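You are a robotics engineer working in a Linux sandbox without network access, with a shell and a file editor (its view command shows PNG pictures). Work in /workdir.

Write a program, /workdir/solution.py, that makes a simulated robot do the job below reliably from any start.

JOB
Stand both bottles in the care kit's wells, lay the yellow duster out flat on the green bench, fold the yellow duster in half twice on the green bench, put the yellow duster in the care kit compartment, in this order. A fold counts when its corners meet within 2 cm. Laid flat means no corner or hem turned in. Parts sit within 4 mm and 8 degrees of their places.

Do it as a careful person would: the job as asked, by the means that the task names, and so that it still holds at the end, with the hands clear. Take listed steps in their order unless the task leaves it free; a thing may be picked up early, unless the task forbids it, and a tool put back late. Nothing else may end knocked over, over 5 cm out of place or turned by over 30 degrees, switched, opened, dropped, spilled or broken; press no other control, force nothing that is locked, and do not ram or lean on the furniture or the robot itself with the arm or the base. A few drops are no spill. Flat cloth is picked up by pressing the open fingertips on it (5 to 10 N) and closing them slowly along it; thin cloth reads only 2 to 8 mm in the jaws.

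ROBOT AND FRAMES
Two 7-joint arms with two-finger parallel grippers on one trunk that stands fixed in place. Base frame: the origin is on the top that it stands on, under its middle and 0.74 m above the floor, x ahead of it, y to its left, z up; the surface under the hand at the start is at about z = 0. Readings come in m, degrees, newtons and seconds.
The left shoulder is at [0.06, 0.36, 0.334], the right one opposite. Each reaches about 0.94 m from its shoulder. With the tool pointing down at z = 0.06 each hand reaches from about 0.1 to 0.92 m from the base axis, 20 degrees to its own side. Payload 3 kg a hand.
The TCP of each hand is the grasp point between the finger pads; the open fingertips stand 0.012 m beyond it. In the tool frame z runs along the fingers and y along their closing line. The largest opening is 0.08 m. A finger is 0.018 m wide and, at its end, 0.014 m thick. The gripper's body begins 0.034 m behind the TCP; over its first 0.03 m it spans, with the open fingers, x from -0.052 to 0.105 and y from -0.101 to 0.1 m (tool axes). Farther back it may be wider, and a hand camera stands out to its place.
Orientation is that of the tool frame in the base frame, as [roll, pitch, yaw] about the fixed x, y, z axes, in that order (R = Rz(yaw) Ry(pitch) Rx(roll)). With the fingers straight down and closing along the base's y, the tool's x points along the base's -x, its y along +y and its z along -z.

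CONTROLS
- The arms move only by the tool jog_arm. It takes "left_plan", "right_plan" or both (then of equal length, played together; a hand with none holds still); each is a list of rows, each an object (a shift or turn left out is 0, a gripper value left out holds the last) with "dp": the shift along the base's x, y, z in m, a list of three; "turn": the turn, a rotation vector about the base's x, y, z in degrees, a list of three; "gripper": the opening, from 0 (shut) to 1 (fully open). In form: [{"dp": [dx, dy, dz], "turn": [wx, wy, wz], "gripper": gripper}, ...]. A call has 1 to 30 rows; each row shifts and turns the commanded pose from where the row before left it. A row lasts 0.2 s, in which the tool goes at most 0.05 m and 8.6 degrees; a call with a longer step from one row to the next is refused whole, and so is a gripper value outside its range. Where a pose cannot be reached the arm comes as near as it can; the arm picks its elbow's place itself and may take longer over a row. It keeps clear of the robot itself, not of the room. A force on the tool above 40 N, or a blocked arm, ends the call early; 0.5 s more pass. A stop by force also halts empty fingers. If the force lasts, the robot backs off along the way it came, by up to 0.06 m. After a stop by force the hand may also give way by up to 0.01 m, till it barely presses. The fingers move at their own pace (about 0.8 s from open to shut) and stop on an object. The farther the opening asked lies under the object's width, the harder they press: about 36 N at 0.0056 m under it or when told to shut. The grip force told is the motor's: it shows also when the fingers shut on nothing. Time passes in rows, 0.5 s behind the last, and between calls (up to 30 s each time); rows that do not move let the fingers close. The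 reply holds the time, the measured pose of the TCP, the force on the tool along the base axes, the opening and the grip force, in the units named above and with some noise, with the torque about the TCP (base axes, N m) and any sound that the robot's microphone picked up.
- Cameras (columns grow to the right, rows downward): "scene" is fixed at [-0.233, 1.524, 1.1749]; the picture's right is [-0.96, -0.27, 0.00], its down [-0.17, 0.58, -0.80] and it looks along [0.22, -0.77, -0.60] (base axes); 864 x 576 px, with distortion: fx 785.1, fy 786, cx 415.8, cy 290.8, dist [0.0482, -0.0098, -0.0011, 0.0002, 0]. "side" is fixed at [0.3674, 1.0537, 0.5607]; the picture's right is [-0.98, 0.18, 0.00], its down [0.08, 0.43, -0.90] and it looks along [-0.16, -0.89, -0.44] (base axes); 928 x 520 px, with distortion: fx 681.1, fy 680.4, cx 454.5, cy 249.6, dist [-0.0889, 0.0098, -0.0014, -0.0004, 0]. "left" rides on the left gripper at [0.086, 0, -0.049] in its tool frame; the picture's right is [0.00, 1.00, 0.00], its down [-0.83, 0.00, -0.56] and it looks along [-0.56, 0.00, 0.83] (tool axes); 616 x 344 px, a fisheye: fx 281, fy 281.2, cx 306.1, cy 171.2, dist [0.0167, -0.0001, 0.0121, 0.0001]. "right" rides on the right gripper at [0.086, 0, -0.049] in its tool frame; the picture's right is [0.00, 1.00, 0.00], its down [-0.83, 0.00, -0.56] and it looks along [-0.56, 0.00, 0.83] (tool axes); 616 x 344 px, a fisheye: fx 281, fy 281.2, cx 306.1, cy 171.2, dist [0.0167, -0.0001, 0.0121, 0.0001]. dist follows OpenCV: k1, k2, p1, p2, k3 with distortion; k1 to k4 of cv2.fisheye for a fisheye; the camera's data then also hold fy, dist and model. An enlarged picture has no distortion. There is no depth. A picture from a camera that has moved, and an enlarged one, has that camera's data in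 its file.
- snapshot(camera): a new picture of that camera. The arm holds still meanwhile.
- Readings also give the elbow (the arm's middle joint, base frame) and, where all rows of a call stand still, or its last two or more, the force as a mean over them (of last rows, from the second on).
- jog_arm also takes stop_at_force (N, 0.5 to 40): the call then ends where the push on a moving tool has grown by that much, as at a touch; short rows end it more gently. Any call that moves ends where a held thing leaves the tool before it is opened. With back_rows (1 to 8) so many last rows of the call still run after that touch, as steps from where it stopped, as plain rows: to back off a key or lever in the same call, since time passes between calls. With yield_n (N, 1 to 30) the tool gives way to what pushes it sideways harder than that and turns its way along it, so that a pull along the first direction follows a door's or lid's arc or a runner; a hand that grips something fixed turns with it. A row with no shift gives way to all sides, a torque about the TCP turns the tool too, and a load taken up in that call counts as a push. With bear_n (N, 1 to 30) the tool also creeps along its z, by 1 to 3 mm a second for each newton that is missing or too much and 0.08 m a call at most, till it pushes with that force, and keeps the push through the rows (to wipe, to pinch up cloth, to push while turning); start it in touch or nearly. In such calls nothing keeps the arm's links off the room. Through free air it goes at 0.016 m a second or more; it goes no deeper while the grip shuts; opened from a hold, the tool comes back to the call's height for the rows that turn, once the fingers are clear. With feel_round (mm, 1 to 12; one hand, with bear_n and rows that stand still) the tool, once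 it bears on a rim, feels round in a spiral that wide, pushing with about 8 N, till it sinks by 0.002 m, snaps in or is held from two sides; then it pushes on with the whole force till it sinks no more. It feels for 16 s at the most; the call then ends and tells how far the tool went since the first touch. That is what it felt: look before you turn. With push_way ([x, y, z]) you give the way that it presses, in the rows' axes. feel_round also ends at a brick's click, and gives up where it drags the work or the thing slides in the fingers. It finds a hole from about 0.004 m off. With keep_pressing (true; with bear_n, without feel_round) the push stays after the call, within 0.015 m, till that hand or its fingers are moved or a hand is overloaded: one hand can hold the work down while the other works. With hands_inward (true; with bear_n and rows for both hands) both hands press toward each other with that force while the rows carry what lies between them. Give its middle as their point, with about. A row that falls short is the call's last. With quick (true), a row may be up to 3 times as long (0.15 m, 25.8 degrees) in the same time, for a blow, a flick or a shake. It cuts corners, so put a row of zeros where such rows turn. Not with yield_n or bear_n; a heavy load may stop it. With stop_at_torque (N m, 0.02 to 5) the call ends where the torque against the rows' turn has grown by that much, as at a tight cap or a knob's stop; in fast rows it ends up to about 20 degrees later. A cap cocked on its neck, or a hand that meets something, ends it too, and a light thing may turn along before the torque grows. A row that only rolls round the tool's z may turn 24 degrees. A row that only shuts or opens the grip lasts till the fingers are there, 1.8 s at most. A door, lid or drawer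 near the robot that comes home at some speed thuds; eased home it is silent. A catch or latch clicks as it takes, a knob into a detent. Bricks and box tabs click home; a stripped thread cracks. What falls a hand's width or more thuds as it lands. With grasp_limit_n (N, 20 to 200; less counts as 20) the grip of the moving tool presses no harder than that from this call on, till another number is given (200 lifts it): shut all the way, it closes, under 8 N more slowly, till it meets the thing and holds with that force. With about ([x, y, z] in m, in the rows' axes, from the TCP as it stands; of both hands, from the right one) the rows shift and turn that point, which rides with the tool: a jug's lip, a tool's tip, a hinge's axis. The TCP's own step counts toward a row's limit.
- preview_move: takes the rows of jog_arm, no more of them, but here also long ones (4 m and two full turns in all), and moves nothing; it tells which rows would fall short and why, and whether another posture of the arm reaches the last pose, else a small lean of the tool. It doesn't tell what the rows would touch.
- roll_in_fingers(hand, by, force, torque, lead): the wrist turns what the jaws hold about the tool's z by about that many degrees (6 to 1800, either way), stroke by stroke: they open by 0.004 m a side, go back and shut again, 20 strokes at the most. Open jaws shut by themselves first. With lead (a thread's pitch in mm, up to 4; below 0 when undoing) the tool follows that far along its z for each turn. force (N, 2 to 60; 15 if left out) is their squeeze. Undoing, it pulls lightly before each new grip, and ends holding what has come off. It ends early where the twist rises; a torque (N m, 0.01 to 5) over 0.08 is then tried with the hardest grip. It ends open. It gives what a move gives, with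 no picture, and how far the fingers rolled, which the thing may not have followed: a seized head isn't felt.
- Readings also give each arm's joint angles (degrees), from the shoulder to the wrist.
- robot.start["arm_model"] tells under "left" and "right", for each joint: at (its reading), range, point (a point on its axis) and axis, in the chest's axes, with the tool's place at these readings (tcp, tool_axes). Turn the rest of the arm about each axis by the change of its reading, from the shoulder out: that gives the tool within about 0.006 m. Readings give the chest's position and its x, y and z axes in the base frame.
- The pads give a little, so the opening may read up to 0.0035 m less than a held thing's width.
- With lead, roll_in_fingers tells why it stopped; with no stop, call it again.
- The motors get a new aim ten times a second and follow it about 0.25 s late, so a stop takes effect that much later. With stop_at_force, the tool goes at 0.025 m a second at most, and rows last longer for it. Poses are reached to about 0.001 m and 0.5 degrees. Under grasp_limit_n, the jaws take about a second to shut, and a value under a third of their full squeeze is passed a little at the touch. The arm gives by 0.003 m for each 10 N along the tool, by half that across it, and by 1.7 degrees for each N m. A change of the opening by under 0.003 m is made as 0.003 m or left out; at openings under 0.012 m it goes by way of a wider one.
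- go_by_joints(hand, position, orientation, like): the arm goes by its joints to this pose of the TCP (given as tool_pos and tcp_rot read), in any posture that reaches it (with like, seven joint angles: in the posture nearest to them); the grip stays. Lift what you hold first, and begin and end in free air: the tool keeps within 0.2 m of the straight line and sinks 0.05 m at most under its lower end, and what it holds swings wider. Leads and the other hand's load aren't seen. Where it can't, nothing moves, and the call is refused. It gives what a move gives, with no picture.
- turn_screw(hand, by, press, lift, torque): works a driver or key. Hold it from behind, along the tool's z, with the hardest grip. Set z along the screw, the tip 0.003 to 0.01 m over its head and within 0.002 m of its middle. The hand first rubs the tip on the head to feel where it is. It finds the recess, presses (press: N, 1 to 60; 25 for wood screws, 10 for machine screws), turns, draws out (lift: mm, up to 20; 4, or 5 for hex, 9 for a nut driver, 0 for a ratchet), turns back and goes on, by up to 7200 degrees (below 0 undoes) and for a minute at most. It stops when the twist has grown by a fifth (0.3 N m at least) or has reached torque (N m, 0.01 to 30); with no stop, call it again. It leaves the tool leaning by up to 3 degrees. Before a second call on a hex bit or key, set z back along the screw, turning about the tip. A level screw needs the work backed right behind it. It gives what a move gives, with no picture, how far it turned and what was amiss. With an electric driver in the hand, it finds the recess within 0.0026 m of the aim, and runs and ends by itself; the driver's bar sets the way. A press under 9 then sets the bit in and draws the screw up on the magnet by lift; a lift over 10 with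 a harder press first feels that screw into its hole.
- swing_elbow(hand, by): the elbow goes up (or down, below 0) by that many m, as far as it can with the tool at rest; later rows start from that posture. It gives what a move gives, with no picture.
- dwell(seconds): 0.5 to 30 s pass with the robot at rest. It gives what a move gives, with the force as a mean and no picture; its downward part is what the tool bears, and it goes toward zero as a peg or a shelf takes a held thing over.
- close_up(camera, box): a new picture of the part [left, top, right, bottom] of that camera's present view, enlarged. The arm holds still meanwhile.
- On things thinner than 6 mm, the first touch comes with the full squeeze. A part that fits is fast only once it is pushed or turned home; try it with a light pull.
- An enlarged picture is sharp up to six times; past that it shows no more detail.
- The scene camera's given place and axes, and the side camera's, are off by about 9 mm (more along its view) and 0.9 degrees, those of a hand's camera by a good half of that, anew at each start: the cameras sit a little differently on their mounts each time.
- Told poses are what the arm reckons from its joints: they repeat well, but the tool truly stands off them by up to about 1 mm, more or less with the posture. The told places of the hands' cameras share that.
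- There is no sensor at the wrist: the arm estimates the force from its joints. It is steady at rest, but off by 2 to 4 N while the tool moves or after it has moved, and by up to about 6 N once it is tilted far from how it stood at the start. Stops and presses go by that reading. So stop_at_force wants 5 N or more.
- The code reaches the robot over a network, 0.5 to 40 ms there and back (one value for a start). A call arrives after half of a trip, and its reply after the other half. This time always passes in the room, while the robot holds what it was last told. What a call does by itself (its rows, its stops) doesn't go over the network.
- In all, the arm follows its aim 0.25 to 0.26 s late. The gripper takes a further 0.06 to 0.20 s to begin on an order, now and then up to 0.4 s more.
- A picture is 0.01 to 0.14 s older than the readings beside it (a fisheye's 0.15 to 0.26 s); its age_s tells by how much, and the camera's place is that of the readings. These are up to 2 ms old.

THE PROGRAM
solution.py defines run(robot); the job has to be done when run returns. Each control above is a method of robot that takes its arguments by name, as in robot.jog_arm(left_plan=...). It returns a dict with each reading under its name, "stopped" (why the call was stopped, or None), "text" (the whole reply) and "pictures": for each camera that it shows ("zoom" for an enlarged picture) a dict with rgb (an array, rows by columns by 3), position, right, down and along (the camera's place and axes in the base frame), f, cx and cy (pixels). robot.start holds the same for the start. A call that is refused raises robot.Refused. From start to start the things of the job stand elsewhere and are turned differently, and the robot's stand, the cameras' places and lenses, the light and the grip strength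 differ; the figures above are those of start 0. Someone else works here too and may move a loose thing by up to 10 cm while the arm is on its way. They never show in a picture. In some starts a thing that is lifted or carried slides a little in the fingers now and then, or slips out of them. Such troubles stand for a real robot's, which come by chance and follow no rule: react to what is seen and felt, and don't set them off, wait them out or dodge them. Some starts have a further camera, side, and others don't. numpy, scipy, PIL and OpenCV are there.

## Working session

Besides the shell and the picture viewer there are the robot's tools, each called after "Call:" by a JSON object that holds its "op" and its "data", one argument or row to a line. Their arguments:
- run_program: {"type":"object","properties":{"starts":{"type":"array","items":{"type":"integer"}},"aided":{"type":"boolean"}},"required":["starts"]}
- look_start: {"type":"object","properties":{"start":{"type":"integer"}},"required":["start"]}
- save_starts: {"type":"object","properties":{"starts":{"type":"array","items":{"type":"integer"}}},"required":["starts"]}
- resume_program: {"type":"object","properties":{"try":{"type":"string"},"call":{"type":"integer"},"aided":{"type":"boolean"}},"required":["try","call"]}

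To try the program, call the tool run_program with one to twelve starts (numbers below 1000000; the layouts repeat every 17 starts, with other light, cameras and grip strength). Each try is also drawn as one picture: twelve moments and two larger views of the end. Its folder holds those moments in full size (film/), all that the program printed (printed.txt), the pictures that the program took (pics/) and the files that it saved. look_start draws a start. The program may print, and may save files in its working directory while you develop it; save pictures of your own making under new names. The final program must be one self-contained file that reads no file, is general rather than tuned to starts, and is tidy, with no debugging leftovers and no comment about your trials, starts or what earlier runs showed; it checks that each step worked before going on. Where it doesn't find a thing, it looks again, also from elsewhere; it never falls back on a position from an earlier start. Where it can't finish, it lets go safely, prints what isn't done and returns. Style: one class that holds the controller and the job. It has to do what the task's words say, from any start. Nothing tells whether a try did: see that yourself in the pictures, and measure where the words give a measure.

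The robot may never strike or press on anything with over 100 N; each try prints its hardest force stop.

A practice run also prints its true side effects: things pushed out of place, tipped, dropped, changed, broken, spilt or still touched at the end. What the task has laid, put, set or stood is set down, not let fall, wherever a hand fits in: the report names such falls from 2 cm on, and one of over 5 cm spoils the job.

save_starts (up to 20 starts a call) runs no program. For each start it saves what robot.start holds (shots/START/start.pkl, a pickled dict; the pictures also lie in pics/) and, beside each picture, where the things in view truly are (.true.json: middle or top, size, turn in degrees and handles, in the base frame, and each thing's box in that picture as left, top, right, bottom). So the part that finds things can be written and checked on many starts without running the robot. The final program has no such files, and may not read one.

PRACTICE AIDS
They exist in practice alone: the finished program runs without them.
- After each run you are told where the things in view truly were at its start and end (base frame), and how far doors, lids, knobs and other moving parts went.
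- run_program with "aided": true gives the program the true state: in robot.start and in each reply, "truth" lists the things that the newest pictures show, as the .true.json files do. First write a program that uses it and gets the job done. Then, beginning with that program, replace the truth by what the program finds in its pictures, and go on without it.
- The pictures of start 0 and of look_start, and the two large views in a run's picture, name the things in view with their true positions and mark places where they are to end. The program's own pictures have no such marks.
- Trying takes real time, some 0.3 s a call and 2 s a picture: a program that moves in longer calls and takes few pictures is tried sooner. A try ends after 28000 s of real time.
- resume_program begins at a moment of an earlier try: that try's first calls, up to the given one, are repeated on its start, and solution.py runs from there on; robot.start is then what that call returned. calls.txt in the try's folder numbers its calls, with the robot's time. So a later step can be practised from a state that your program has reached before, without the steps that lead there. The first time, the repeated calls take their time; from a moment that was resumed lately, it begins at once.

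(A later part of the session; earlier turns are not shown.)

```bash
cd /workdir; wc -l src/*.py; cat src/70_fold.py
```

```text
    64 src/00_head.py
   211 src/10_math.py
   374 src/20_motion.py
   319 src/30_seeing.py
   120 src/40_bottles.py
   116 src/50_duster.py
   333 src/60_cloth.py
   107 src/70_fold.py
   127 src/80_stow.py
    19 src/90_job.py
  1790 total

    # ------------------------------------------------------------------ folding the duster

    @staticmethod
    def fold_stops(length, ground):
        """Stops on which two halves that hang this long are trailed down briskly, so that their hems don't turn under."""
        travel = 1.25 * length + 0.05
        return [(short, height + ground) for short, height in (
            (travel, length + 0.045), (travel, length + 0.016), (travel - 0.07, length - 0.02),
            (travel - 0.13, length - 0.07), (0.057, 0.03), (0.025, 0.012), (0, 0.004))]

    def trail_down(self, legs, forward, release):
        """Lays the hanging halves down, and lets go by (ahead, rise, opening) steps that sweep the crease over."""
        if (self.move({**legs[0], 'step': 0.02}, {'rows': 3}, *legs[1:-1], step=0.1, quick=True)
                and self.move(legs[-1], {'rows': 1}, step=0.02)):
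            opened = [{hand: changed(pose, pose[:2] + forward * ahead, pose[2] + rise, opening=opening)
                       for hand, pose in legs[-1].items()} for ahead, rise, opening in release]
            self.move(*opened[:-1], {'rows': 2}, {**opened[-1], 'step': 0.01})
            self.move({hand: changed(pose, z=TRAVEL_HEIGHT) for hand, pose in opened[-1].items()})

    @staticmethod
    def astride(middle, forward, z, pitch, tip=0.0, opening=0.0):
        """Both hands at the long edges of a strip that runs forward, their wrists leaning apart and tipped forward."""
        return {hand: tipped(pose_of(middle + SIDE[hand] * ASTRIDE / 2 * across(forward), z, bearing(forward) - 90 * SIDE[hand],
                                     pitch, opening=opening), forward, tip) for hand in HANDS}

    def lack_at(self, leg, shifts):
        """By how much the arms lack room with a leg shifted by each of these steps."""
        tracks = {hand: changed(np.tile(pose, (len(shifts), 1)), pose[:2] + shifts) for hand, pose in leg.items()}
        return np.maximum(0.012 - self.pair_margins(tracks), 0)

    def strip_place(self):
        """Where the duster, folded once and lying along x, leaves the arms room for the second fold."""
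        middles = grid(np.arange(0.34, 0.44, 0.01), np.arange(-0.02, 0.22, 0.01))
        patch = grid(*[np.linspace(-1, 1, 9)] * 2) * [DUSTER / 2, DUSTER / 4]
        lack = (self.lack_at(self.astride(np.zeros(2), heading(0), 0.014, -18, opening=WIDE_PINCH), middles)
                + np.maximum(0.06 - self.ground_room(middles[:, None] + patch).min(axis=1), 0))
        return middles[np.argmin(np.linalg.norm(middles - (0.41, 0.03), axis=1) + 10 * lack)]

    def fold_once(self, duster):
        """Lifts the duster along its middle, so that its halves hang side by side, and trails them down as one.

        The corner that curls is kept away from the bench in both folds where that can be.
        Returns the direction from the open edge to the crease.
        """
        middle, stops = self.strip_place(), self.fold_stops((duster['size'].mean() - PINCH) / 2, 2 * LAYER)
        ways, courses, curling = [], [], self.curling_corners(duster) - duster['middle']
        for turns, angle in itertools.product(range(4), (90, 270)):
            corners, forward = np.roll(duster['quad'], turns, axis=0), heading(angle)
            ends = np.array([corners[:2].mean(axis=0), corners[2:].mean(axis=0)])
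            ahead = -across(unit(ends[1] - ends[0]))
            turn, points = wrapped(angle - bearing(ahead)), ends + 0.018 * unit(ends[::-1] - ends) - 0.002 * ahead
            beneath = curling[np.argmax(curling @ ahead)]
            if abs(turn) < 135:
                path = self.path_to(middle + forward * (DUSTER / 4 - PINCH / 2), forward, stops)
                near_kit = np.maximum(0.04 - self.off_kit(path[0][:2] + np.outer(np.linspace(-0.5, 0.5, 9), [DUSTER, 0])), 0)
                poses = [pose_of(point, 0.014, bearing(ahead) - 90, opening=PINCH) for point in points]
                cost = abs(turn) / 60 + 100 * near_kit.max() + 4 * (beneath @ self.laid < 0) + 12 * (turned(beneath, turn)[0] < 0)
                ways.append((cost, self.carry_tracks(poses, turn, path, np.linalg.norm(points[0] - points[1])), [0, 0]))
                courses.append(forward)
        index, legs = self.approach(self.plans_for(ways), 3 * WORST_COST)
        if not legs:
            raise Trouble('the flat duster is out of reach')
        log('RES fold1', middle, courses[index], 'curling', curling + duster['middle'], 'laid', self.laid, ways[index][0])
        if self.pinch(legs[0], 0.016) and self.move(*shut(legs[1:3]), step=0.012) and self.move(*shut(legs[3:5]), step=0.025):
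            self.duster_place = middle
            legs = self.stretched(shut(legs[5:]), np.linalg.norm(self.aim[LEFT][:2] - self.aim[RIGHT][:2]) + 0.02)
            self.trail_down(legs, courses[index], ((0.008, 0, 0.02), (0.018, 0, 0.04), (0.028, 0, 0.056), (0.04, 0.003, 0.056)))
        self.drop_cloth()
        return courses[index]

    def plan_landing(self, middle, stops):
        """The direction, and the legs, on which both hands have most room to trail the twice folded duster down."""
        ends, plans = grid(np.arange(0.38, 0.54, 0.01), np.arange(-0.1, 0.29, 0.02)), []
        patch = grid(np.linspace(-stops[0][0] - 0.02, SWEEP, 8), np.linspace(-0.27, 0.27, 5) * DUSTER)
        for angle in range(-30, 31, 10):
            forward = heading(angle)
            points = self.path_to(np.zeros(2), forward, [*stops, (-SWEEP, stops[-1][1])])
            lacks = [self.lack_at(self.astride(point[:2], forward, point[2], -12, 12), ends) for point in points[1:]]
            crowded = np.maximum(0.03 - self.ground_room(ends[:, None] + turned(patch, angle)).min(axis=1), 0)
            costs = 100 * (sum(lacks) + 4 * (lacks[-1] + crowded)) + 2 * np.linalg.norm(ends - middle, axis=1) + abs(angle) / 100
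            plans.append((costs.min(), forward, ends[np.argmin(costs)]))
        cost, forward, end = min(plans, key=lambda plan: plan[0])
        log('RES landing', round(cost, 1), forward, end)
        return forward, [self.astride(point[:2], forward, point[2], -12, 12) for point in self.path_to(end, forward, stops)]

    def fold_again(self, strip, crease):
        """Lifts the strip across its middle, and trails both halves down away from the robot.

        Returns the direction from the four corners to the corner where the creases meet.
        """
        by_y = strip['quad'][np.argsort(-strip['quad'][:, 1])]
        edges = np.array([by_y[:2].mean(axis=0), by_y[2:].mean(axis=0)])
        ahead = -across(unit(edges[0] - edges[1]))
        middle = edges.mean(axis=0) + 0.005 * (crease - ahead)
        poses = self.astride(middle, ahead, 0.014, -18, opening=WIDE_PINCH)
        forward, legs = self.plan_landing(middle, self.fold_stops((strip['size'][1] - WIDE_PINCH) / 2, 4 * LAYER))
        self.note(poses, 0)
        if not self.feasible([poses, *legs], 0.015):
            raise Trouble('there is no room for the second fold')
        low, high = ({hand: changed(pose, z=z, opening=0.0) for hand, pose in poses.items()} for z in (0.11, legs[0][LEFT][2]))
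        if (self.travel(self.above(poses, 0.05)) and self.pinch(poses, 0.016, depth=0.003)
                and self.move({**low, 'step': 0.012}, high, legs[0], step=0.02)):
            self.duster_place = (legs[-1][LEFT][:2] + legs[-1][RIGHT][:2]) / 2 - 0.04 * forward
            self.trail_down(legs[1:], forward, ((0.006, 0, 0.024), (SWEEP, 0.002, 0.024)))
        self.drop_cloth()
        return unit(forward + np.sign(crease[1]) * across(forward))
```

```bash
cd /workdir; cat src/00_head.py; cat src/20_motion.py
```

```text
"""Stows two bottles in a care kit, then spreads, folds and stows a duster.

A hand pose is the array [x, y, z, yaw, pitch, roll, opening]: the TCP in m, the turn about the
vertical (0: jaws close along y, camera toward the robot), the degrees by which the wrist leans
away from the camera (pitch) and along the closing line (roll), and the jaws' opening in m.
"""
import itertools

import cv2
import numpy as np
from scipy.optimize import least_squares
from scipy.sparse.csgraph import dijkstra
from scipy.spatial.transform import Rotation

LEFT, RIGHT = 'left', 'right'
HANDS = (LEFT, RIGHT)
OTHER = {LEFT: RIGHT, RIGHT: LEFT}
SIDE = {LEFT: 1.0, RIGHT: -1.0}
SQUARE = np.array([[1, 1], [-1, 1], [-1, -1], [1, -1]])
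FULL_OPENING = 0.08
FINGERS_DOWN = Rotation.from_euler('y', 180, degrees=True)
CAMERA_MOUNT = np.array([0.086, 0.0, -0.049])
CAMERA_AXES = np.array([[0, 1, 0], [-0.827, 0, -0.562], [-0.562, 0, 0.827]])

# Balls (tool x, y, z, radius) that enclose the two fingers, the gripper, its camera and the wrist.
HAND_BALLS = np.array([
    [0, 0, -0.004, 0.014], [0, 0, -0.004, 0.014], [0, -0.07, -0.066, 0.036], [0, -0.025, -0.066, 0.036],
    [0, 0.025, -0.066, 0.036], [0, 0.07, -0.066, 0.036], [0.088, 0, -0.052, 0.022],
    [0.05, 0, -0.08, 0.025], [-0.035, 0, -0.07, 0.028], [0, -0.04, -0.13, 0.052],
    [0, 0.04, -0.13, 0.052], [0, 0, -0.19, 0.058], [0, 0, -0.255, 0.05]])
UPPER_ARM, FOREARM, WRIST_OFFSET, HAND_LENGTH = 0.327, 0.393, 0.088, 0.2104
FOREARM_KINK, SPAN_RANGE = 0.215, (0.245, 0.68)
LINK_RADII = (0.08, 0.085, 0.075, 0.07, 0.075, 0.085, 0.085)
JOINT_LIMITS = ((-160, -95, -60, 10, -130, 5, -204), (160, 95, 60, 171, 130, 175, 115))
ELBOW = len(HAND_BALLS) + 5
# The (pitch, roll) from which a hand's lean is picked, when one hand works and when two do.
LEANS = {1: np.array(list(itertools.product(range(-40, 61, 10), range(-30, 31, 15))), float),
         2: np.array(list(itertools.product((-30, -20, -10, 0, 10, 20, 32, 45), (-18, 0, 18))), float)}
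MAST_BALLS = np.array([[0, 0, z, 0.06] for z in np.arange(0.03, 0.9, 0.08)])
BASE_BALLS = np.array([[0, 0, -0.28, 0.085], [0, 0, -0.2, 0.075], [0, 0, -0.11, 0.085], [0, 0, 0, 0.11]])

MAP_ORIGIN, MAP_SHAPE, MAP_CELL = np.array([-0.1, -0.8]), (450, 800), 0.002
CLUTTER_HEIGHT, HANDLE_HEIGHT = 0.12, 0.063
TRAVEL_HEIGHT, SWING_DISTANCE, SMOOTH, STEADY, WORST_COST = 0.1, 0.15, 0.03, 100.0, 14.0

# The kit's own frame has its origin in the kit's middle and x toward the wells.
KIT_HALF, KIT_TOP, KIT_FLOOR = np.array([0.135, 0.105]), 0.03, 0.005
COMPARTMENT_MIDDLE, COMPARTMENT_HALF = np.array([-0.0315, 0.0]), np.array([0.098, 0.1])
CAP_RADIUS, CAP_HEIGHT, SHOULDER_HEIGHT = 0.01, 0.018, 0.012
BOTTLES = {
    'yellow oil bottle': dict(radius=0.015, height=0.098, label=(0.029, 0.0635), well=(0.1, -0.048), white=False),
    'white polish bottle': dict(radius=0.02, height=0.113, label=(0.0425, 0.0765), well=(0.1, 0.047), white=True)}

DUSTER, LAYER, TWILL, FINGER_HALF = 0.315, 0.0023, 0.0095, 0.009
PINCH, WIDE_PINCH, HEM_INSET, BEAK, ASTRIDE, SWEEP = 0.044, 0.074, 0.012, 0.028, 0.124, 0.048
# Stops of the hands with a hanging duster: how far short of their goal, and how high the fingertips are.
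LANDING = ((0.18, 0.33), (0.283, 0.28), (0.213, 0.25), (0.143, 0.2), (0.088, 0.145), (0.053, 0.095), (0.023, 0.055),
           (-0.014, 0.024), (0, 0.005))
# What the jaws read with a pleat of so many layers between them.
ANY_LAYERS, ONE_LAYER = (0.0009, 1.0), (0.0009, 0.0034)


class Trouble(Exception):
    """A step could not be done."""


class Job:
    """The controller of both arms and the job that it does."""

    def __init__(self, robot):
        self.robot = robot
        self.state = robot.start
        self.aim = {hand: pose_of((0, 0), 0) for hand in HANDS}
        for hand in HANDS:
            self.aim[hand] = self.measured(hand)
        self.camera_error = {hand: np.zeros(6) for hand in HANDS}
        self.bench_colour = {}
        self.free = np.zeros(MAP_SHAPE, np.uint8)
        self.overhang = np.zeros(MAP_SHAPE, bool)
        self.room = None
        self.walls = None
        self.kit = None
        self.bottles = {}
        self.load = {}
        self.pinch_width = {}
        self.laid = np.zeros(2)
        self.tugged = 0.0
        self.duster_place = np.array([0.36, 0.28])
        self.chance = np.random.default_rng(0)

    # ------------------------------------------------------------------ moving

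    def measured(self, hand):
        """The pose as the arm reads it, with the opening last asked for."""
        position = self.state[hand + '_tool_pos']
        return oriented(changed(self.aim[hand], xy=position[:2], z=position[2]),
                        Rotation.from_euler('xyz', self.state[hand + '_tcp_rot'], degrees=True))

    def move(self, *legs, step=0.045, **options):
        """Goes through legs, each {hand: pose} with an optional 'step' (m a row) or 'rows'.

        Returns whether the hands got to the last pose without a stop.
        """
        hands = [hand for hand in HANDS if any(hand in leg for leg in legs)]
        if not hands:
            return True
        track, turn = [{hand: self.aim[hand] for hand in hands}], 22.0 if 'quick' in options else 8.0
        for leg in legs:
            begin = track[-1]
            shift = {hand: leg.get(hand, begin[hand]) - begin[hand] for hand in hands}
            rows = max(leg.get('rows', 1), *(
                int(np.ceil(max(np.linalg.norm(d[:3]) / leg.get('step', step), np.linalg.norm(d[3:6]) / turn) - 1e-6))
                for d in shift.values()))
            for row in range(1, rows + 1):
                track.append({hand: changed(begin[hand] + shift[hand] * row / rows,
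                                            opening=begin[hand][6] + shift[hand][6]) for hand in hands})
        while len(track) > 1:
            part = track[:31]
            if self.play(part, options):
                track = track[len(part) - 1:]
            elif options or 'left the tool' not in str(self.state['stopped']) or not all(map(self.holds_cloth, hands)):
                return False
            else:
                done = np.argmin([sum(np.linalg.norm((stop[hand] - self.aim[hand])[:3]) for hand in hands) for stop in part])
                track = [{hand: self.aim[hand] for hand in hands}] + track[done + 1:]
                if len(track) > 1:
                    track.insert(1, {hand: (track[0][hand] + track[1][hand]) / 2 for hand in hands})
        return True

    @staticmethod
    def rows_along(poses):
        """The rows of a plan that leads from each pose to the next."""
        return [{'dp': (after - before)[:3].tolist(),
                 'turn': (rotation_of(after) * rotation_of(before).inv()).as_rotvec(degrees=True).tolist(),
                 'gripper': float(np.clip(after[6] / FULL_OPENING, 0, 1))} for before, after in zip(poses, poses[1:])]

    def play(self, track, options):
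        """One call of jog_arm along a track of poses."""
        plans = {hand + '_plan': self.rows_along([stop[hand] for stop in track]) for hand in track[0]}
        self.state = self.robot.jog_arm(**plans, **options)
        arrived = not self.state['stopped']
        for hand, goal in track[-1].items():
            self.aim[hand] = goal
            off = self.measured(hand) - goal
            if 'bear_n' not in options:
                arrived = arrived and np.linalg.norm(off[:3]) < 0.012 and np.linalg.norm(off[3:6]) < 5
        for hand, goal in track[-1].items():
            if not arrived or 'bear_n' in options:
                self.aim[hand] = self.measured(hand)
        return arrived

    def margins(self, hand, poses):
        """How far (m) each pose is from the arm's limits and from touching the room; below 0 is bad."""
        poses = np.atleast_2d(poses)
        balls, slack, _ = arm_balls(hand, poses)
        if hand in self.load:
            balls = np.concatenate([balls, self.load[hand] + np.pad(poses[:, None, :3], ((0, 0), (0, 0), (0, 1)))], axis=1)
        return np.minimum(slack, self.clearance(hand, balls))

    def clearance(self, hand, balls):
        """How far each set of an arm's balls is from the robot's trunk, the walls and the things on the bench."""
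        x, y, z, radius = np.moveaxis(balls, 2, 0)
        gaps = [ball_gap(balls[:, :14], MAST_BALLS), (z - radius)[:, 2:].min(axis=1) + 0.006]
        for owner in HANDS:
            gaps.append(ball_gap(balls[:, :14 if owner == hand else 20], BASE_BALLS + [*shoulder_of(owner), 0]))
        if self.room is not None:
            front, right = self.walls
            gaps.append((np.minimum(front - x - np.where(z > 0.2, 0.025, 0.0), y - right) - radius).min(axis=1))
            cells = np.clip(np.rint((balls[..., :2] - MAP_ORIGIN) / MAP_CELL).astype(int), 0, np.array(MAP_SHAPE) - 1)
            above = np.maximum(z - CLUTTER_HEIGHT, 0)
            gaps.append((np.hypot(self.room[cells[..., 0], cells[..., 1]], above) - radius).min(axis=1))
        if self.kit is not None:
            local = np.abs(turned(balls[..., :2] - self.kit[:2], -self.kit[2]))
            outside = np.linalg.norm(np.maximum(local - KIT_HALF, 0), axis=-1)
            clear = np.hypot(outside, np.maximum(z - KIT_TOP, 0)) - radius
            inside = np.abs(turned(balls[:, :2, :2] - self.on_kit(COMPARTMENT_MIDDLE), -self.kit[2]))
            clear[:, :2] = np.maximum(clear[:, :2], (COMPARTMENT_HALF - inside).min(axis=(1, 2))[:, None] - radius[:, :2])
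            gaps.append(clear.min(axis=1) + 0.004)
        for name, (place, floor) in self.bottles.items():
            outside = np.maximum(np.linalg.norm(balls[..., :2] - place, axis=-1) - BOTTLES[name]['radius'], 0)
            gaps.append((np.hypot(outside, np.maximum(z - floor - BOTTLES[name]['height'], 0)) - radius).min(axis=1))
        return np.min(gaps, axis=0)

    def pair_margins(self, poses):
        """The margins of both arms at {hand: poses}, which includes the gap between them."""
        poses = {hand: np.atleast_2d(poses.get(hand, self.aim[hand])) for hand in HANDS}
        gap = ball_gap(*(arm_balls(hand, poses[hand])[0] for hand in HANDS)) - 0.005
        return np.minimum(gap, np.minimum(*(self.margins(hand, poses[hand]) for hand in HANDS)))

    def feasible(self, legs, allowance=0.002):
        """Whether the arms reach these legs without touching anything."""
        tracks = {hand: [leg.get(hand, self.resting(hand)) for leg in legs] for hand in HANDS}
        return self.pair_margins(tracks).min() > -allowance

    def on_kit(self, local):
        return self.kit[:2] + turned(local, self.kit[2])

    def carry(self, hand, goal):
        """Takes a loaded hand to the goal: up to the goal's height, and across past everything."""
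        first = changed(self.aim[hand], z=max(self.aim[hand][2], goal[2]))
        middle = (first + goal) / 2
        vias = np.array([changed(middle, xy=middle[:2] + shift) for shift in grid(*[np.arange(-3, 4) * 0.05] * 2)])
        share = np.linspace(0, 1, 9)[1:, None, None]
        samples = np.concatenate([first + (vias - first) * share, vias + (goal - vias) * share[:-1]])
        ends = min(0.008, *self.margins(hand, [first, goal]))
        lack = np.maximum(ends - self.margins(hand, samples.reshape(-1, 7)).reshape(-1, len(vias)).min(axis=0), 0)
        length = sum(np.linalg.norm((vias - end)[:, :2], axis=1) for end in (first, goal))
        return self.move({hand: first}, {hand: vias[np.argmin(length + 100 * lack)]}, {hand: goal}, step=0.012)

    def arm_at(self, hand, joints):
        """The TCP, the tool's axes, the wrist and the elbow at each row of joint angles."""
        start = self.robot.start
        model, joints = start['arm_model'][hand], np.atleast_2d(joints)
        tips = model['tcp'] + np.vstack([np.zeros(3), model['tool_axes']])
        points = np.tile([model['point'][3], model['point'][5], *tips], (len(joints), 1, 1))
        for index in reversed(range(7)):
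            turn = Rotation.from_rotvec(np.outer(model['at'][index] - joints[:, index], unit(model['axis'][index])), degrees=True)
            beyond, pivot = slice((index > 2) + (index > 4), None), model['point'][index]
            points[:, beyond] = (points[:, beyond] - pivot) @ turn.as_matrix() + pivot
        points += start['chest position']
        return points[:, 2], (points[:, 3:] - points[:, 2:3]).transpose(0, 2, 1), points[:, 1], points[:, 0]

    def joints_for(self, hand, pose):
        """The joint angles that reach a pose with the elbow up, or None."""
        axes, direction = rotation_of(pose).as_matrix(), bearing(pose[:3] - shoulder_of(hand))

        def misfit(joints):
            places, turns, _, _ = self.arm_at(hand, joints)
            return np.concatenate([places[0] - pose[:3], 0.2 * (turns[0] - axes).ravel(), joints[2:3] * 1e-4])

        guess = [-SIDE[hand] * direction, 10, 0, 110, 0, 60, SIDE[hand] * (pose[3] - direction)]
        fit = least_squares(misfit, np.clip(guess, *JOINT_LIMITS), bounds=JOINT_LIMITS, max_nfev=40)
        return fit.x if np.abs(fit.fun[:12]).max() < 0.002 else None

    def stations(self, hand, goal):
        """(pose, joint angles) by which an arm may pass, from where it is to a goal; None if that is out of reach."""
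        here = self.aim[hand]
        poses = [self.resting(hand)] + [changed(pose, z=max(pose[2] + 0.06, 0.24)) for pose in (here, goal)]
        poses += [changed((here + goal) / 2, z=0.3, pitch=0, roll=0), changed(self.resting(hand), yaw=goal[3], pitch=0), goal]
        stations = [(here, np.array(self.state[hand + '_joint angles']))]
        stations += [(pose, self.joints_for(hand, pose)) for pose in poses]
        return None if stations[-1][1] is None else [station for station in stations if station[1] is not None]

    def swing_costs(self, hand, stations):
        """For each pair of stations: the arm's balls on the way by the joints, and what that way costs."""
        joints = np.array([station[1] for station in stations])
        shifts = joints[None] - joints[:, None]
        samples = joints[:, None, None] + shifts[:, :, None] * np.linspace(0, 1, 15)[:, None]
        places, axes, wrist, elbow = self.arm_at(hand, samples.reshape(-1, 7))
        balls = enclosing_balls(hand, places, axes, np.full(len(places), FULL_OPENING), wrist, elbow)
        gaps = np.minimum(self.clearance(hand, balls), places[:, 2] - 0.06).reshape(samples.shape[:3])
        lack = np.maximum(np.minimum(0.012, gaps[..., [0, -1]].min(axis=2) - 0.002) - gaps.min(axis=2), 0)
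        span = np.abs(shifts).max(axis=2)
        costs = np.where(span < 4, 0.01, 1 + span / 60) + 1000 * (lack + np.maximum(-gaps[..., -1], 0))
        return balls.reshape(*samples.shape[:3], -1, 4), costs

    def swings(self, goals, barred):
        """The (hand, pose, joint angles) by which the arms get to their goals, one move after another, or None."""
        stations = {hand: self.stations(hand, goals[hand]) for hand in HANDS}
        if None in stations.values():
            return None
        ways = {hand: self.swing_costs(hand, stations[hand]) for hand in HANDS}
        counts = [len(stations[hand]) for hand in HANDS]
        graph = np.zeros(counts * 2)
        for hand, parked in itertools.product(HANDS, range(max(counts))):
            if parked < len(stations[OTHER[hand]]):
                moving, standing = ways[hand][0], ways[OTHER[hand]][0][parked, parked, 0]
                tips = np.linalg.norm(moving[..., :2, :3].mean(axis=-2) - standing[:2, :3].mean(axis=0), axis=-1)
                gaps = np.minimum(ball_gap(moving, standing), tips - SWING_DISTANCE)
                costs = ways[hand][1] + 300 * np.maximum(0.012 - gaps[..., 1:].min(axis=2), 0)
                poses = np.array([station[0][:6] for station in stations[hand]])
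                for ends in barred[hand]:
                    costs += 50 * np.outer(*(np.abs(poses - end[:6]).max(axis=1) < 0.01 for end in ends))
                costs[1:, 0] = 0
                graph[np.s_[:, parked, :, parked] if hand == LEFT else np.s_[parked, :, parked, :]] += costs
        previous = dijkstra(graph.reshape(np.prod(counts), -1), indices=0, return_predecessors=True)[1]
        node, moves = len(previous) - 1, []
        while node > 0:
            after, node = divmod(node, counts[1]), previous[node]
            which = int(after[0] == node // counts[1])
            moves.insert(0, (HANDS[which], *stations[HANDS[which]][after[which]]))
        return moves

    def travel(self, goals):
        """Takes empty hands to their goals through free air; a hand without a goal goes to rest.

        Returns whether they got there.
        """
        goals = {hand: goals.get(hand, self.resting(hand)) for hand in HANDS}
        barred = {hand: [] for hand in HANDS}
        for attempt in range(5):
            self.shift(self.parted(self.aim))
            if attempt == 3:
                self.shift({hand: changed(pose, pose[:2] + [0, 0.08 * SIDE[hand]], max(pose[2], 0.24))
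                            for hand, pose in self.aim.items() if SIDE[hand] * pose[1] < 0.3})
            moves = self.swings(self.parted(goals), barred)
            if moves is None:
                break
            for hand, pose, joints in moves:
                begin = self.aim[hand]
                if not self.swing(hand, pose, joints):
                    barred[hand].append((begin, pose))
                    break
            else:
                if self.shift(goals):
                    return True
        log('RES travel failed', goals)
        return False

    def shift(self, poses):
        """Moves those hands that aren't at these poses yet."""
        return self.move({hand: pose for hand, pose in poses.items() if not np.allclose(pose, self.aim[hand], atol=1e-3)})

    @staticmethod
    def parted(poses):
        """The poses of both hands raised and drawn apart as far as a move by the joints wants."""
        line = poses[LEFT][:3] - poses[RIGHT][:3]
        away = unit(line[:2]) * max(SWING_DISTANCE + 0.03 - np.linalg.norm(line), 0) / 2
        return {hand: changed(pose, pose[:2] + SIDE[hand] * away, max(pose[2], TRAVEL_HEIGHT)) for hand, pose in poses.items()}

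    def swing(self, hand, pose, joints):
        """Moves an arm by its joints, unless it is nearly there. Returns whether it arrived."""
        if np.abs(joints - self.state[hand + '_joint angles']).max() < 4:
            return True
        try:
            self.state = self.robot.go_by_joints(hand=hand, position=pose[:3].tolist(), like=joints.tolist(),
                                                 orientation=rotation_of(pose).as_euler('xyz', degrees=True).tolist())
        except self.robot.Refused as refusal:
            log('RES refused', refusal, hand, pose, joints, self.state[hand + '_joint angles'])
            line = np.linspace(self.aim[hand], changed(pose, opening=self.aim[hand][6]), 12)
            return self.pair_margins({hand: line}).min() > 0 and self.move({hand: line[-1]})
        self.aim[hand] = changed(pose, opening=self.aim[hand][6])
        log('   swing', hand, pose, joints, self.state[hand + '_joint angles'], self.measured(hand) - pose, self.state['stopped'])
        if self.state['stopped']:
            self.aim[hand] = self.measured(hand)
        return not self.state['stopped']

    def reachable(self, legs):
        """Whether the robot expects to get through these legs from where it is."""
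        plans = {hand + '_plan': self.rows_along([self.aim[hand]] + [leg[hand] for leg in legs]) for hand in legs[0]}
        text = self.robot.preview_move(**plans)['text']
        log('RES preview' if 'fall short' in text else '  preview', text)
        return 'fall short' not in text

    def lean_options(self, hand, track, leans):
        """Each pose of a track in all leans, and what each costs; on the bench both fingertips stay level."""
        poses = changed(np.repeat(track[:, None], len(leans), axis=1), pitch=leans[:, 0], roll=leans[:, 1])
        costs = np.where(track[:, 2:3] < 0.03, (leans[:, 0] / 20) ** 2 + 100 * np.abs(leans[:, 1]),
                         np.sum((leans / 60) ** 2, axis=1))
        balls, _, twist = arm_balls(hand, poses.reshape(-1, 7))
        outward = track[:, :2] - shoulder_of(hand)[:2]
        outward = np.repeat(outward / np.linalg.norm(outward, axis=1, keepdims=True), len(leans), axis=0)
        cramped = np.maximum(-0.13 - np.sum((balls[:, ELBOW, :2] - shoulder_of(hand)[:2]) * outward, axis=1), 0)
        lack = np.maximum(0.01 - self.margins(hand, poses.reshape(-1, 7)), 0)
        strain = 1000 * lack + 15 * cramped + np.maximum(twist - 65, 0) / 12
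        return poses, costs + strain.reshape(costs.shape), balls.reshape(*costs.shape, -1, 4)

    def best_leans(self, options, stiffness=0.005):
        """The cost and {hand: track} of the leans that suit both arms; a hand without options rests.

        Each degree by which a lean changes along the way costs as much as stiffness.
        """
        options, leans = dict(options), LEANS[len(options)]
        count = len(next(iter(options.values()))[0])
        for hand in set(HANDS) - set(options):
            rest = self.resting(hand)
            options[hand] = [np.tile(part, (count,) + (1,) * part.ndim) for part in (
                rest[None], np.zeros(1), arm_balls(hand, rest)[0])]
        (left, left_costs, left_balls), (right, right_costs, right_balls) = (options[hand] for hand in HANDS)
        gap = ball_gap(left_balls[:, :, None], right_balls[:, None])
        costs = (left_costs[:, :, None] + right_costs[:, None] + 600 * np.maximum(0.005 - gap, 0)
                 + 40 * np.maximum(0.03 - gap, 0)).reshape(count, -1)
        pairs = np.array(np.unravel_index(np.arange(costs.shape[1]), gap.shape[1:]))
        change = stiffness * sum(np.abs(leans[:, None] - leans).sum(axis=2)[np.ix_(picks, picks)] for picks in pairs)
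        for stop in range(1, count):
            costs[stop] += (costs[stop - 1] + change).min(axis=1)
        path = [np.argmin(costs[-1])]
        for stop in reversed(range(count - 1)):
            path.insert(0, np.argmin(costs[stop] + change[path[0]]))
        return costs[-1].min(), {LEFT: left[range(count), pairs[0, path]], RIGHT: right[range(count), pairs[1, path]]}

    def leaned(self, tracks, stiffness=0.005):
        """The legs along {hand: track}, with leans that keep the arms within reach and off everything."""
        options = {hand: self.lean_options(hand, np.array(track), LEANS[len(tracks)]) for hand, track in tracks.items()}
        leaned = self.best_leans(options, stiffness)[1]
        return [dict(zip(tracks, poses)) for poses in zip(*(leaned[hand] for hand in tracks))]

    def plans_for(self, ways, stiffness=0.005):
        """Yields plans for these ways, the cheapest first, with hands, yaws and leans picked.

        A way is (cost, tracks, plays): one or two tracks of upright poses, and by how many degrees the yaw of
        each may differ. A plan is the cost, the way's index, and the legs, whose hands come in the tracks' order.
        """
        candidates, ready = [], []
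        for index, (cost, tracks, plays) in enumerate(ways):
            options = [{hand: [] for hand in HANDS} for _ in tracks]
            for (number, track), hand in itertools.product(enumerate(tracks), HANDS):
                for flip, play in itertools.product(range(-360, 361, 180), {-plays[number], 0, plays[number]}):
                    yaws = track[:, 3] + flip + play
                    if np.abs(yaws).max() < 200:
                        option = self.lean_options(hand, changed(track, yaw=yaws), LEANS[len(tracks)])
                        crossing = np.maximum(-SIDE[hand] * track[:, 1], 0)
                        crossing = 4 * crossing.mean() + 60 * max(crossing.max() - 0.17, 0)
                        options[number][hand].append((abs(play) / 60 + np.abs(yaws).mean() / 200 + crossing, option))
            for hands in itertools.permutations(HANDS, len(tracks)):
                for choice in itertools.product(*(option[hand] for option, hand in zip(options, hands))):
                    extra = cost + sum(part[0] for part in choice)
                    bound = extra + sum(part[1][1].min(axis=1).sum() for part in choice)
                    candidates.append((bound, extra, index, {hand: part[1] for hand, part in zip(hands, choice)}))
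        for bound, extra, index, options in sorted(candidates, key=lambda candidate: candidate[0])[:24]:
            while ready and ready[0][0] <= bound:
                yield ready.pop(0)
            cost, tracks = self.best_leans(options, stiffness)
            ready.append((cost + extra, index, [dict(zip(options, poses)) for poses in zip(*map(tracks.get, options))]))
            ready.sort(key=lambda plan: plan[0])
        yield from ready

    def approach(self, plans, limit, checked=1):
        """Goes above the start of the first plan that costs less than limit and whose first legs the robot reaches.

        Returns its index and legs, or None for both.
        """
        for cost, index, legs in itertools.islice(plans, 4):
            log('  option', round(cost, 1), index, legs[0])
            if cost > limit:
                break
            if self.travel(self.above(legs[0], 0.05)) and self.reachable(legs[:checked]):
                self.note(legs[0], cost)
                return index, legs
        return None, None

    @staticmethod
    def resting(hand):
        """A pose high on the hand's own side, out of the other's way."""
        return pose_of((0.5, 0.37 * SIDE[hand]), 0.3, 0, 10)

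    def rests(self, hand):
        return np.allclose(self.aim[hand], self.resting(hand), atol=0.01)
```

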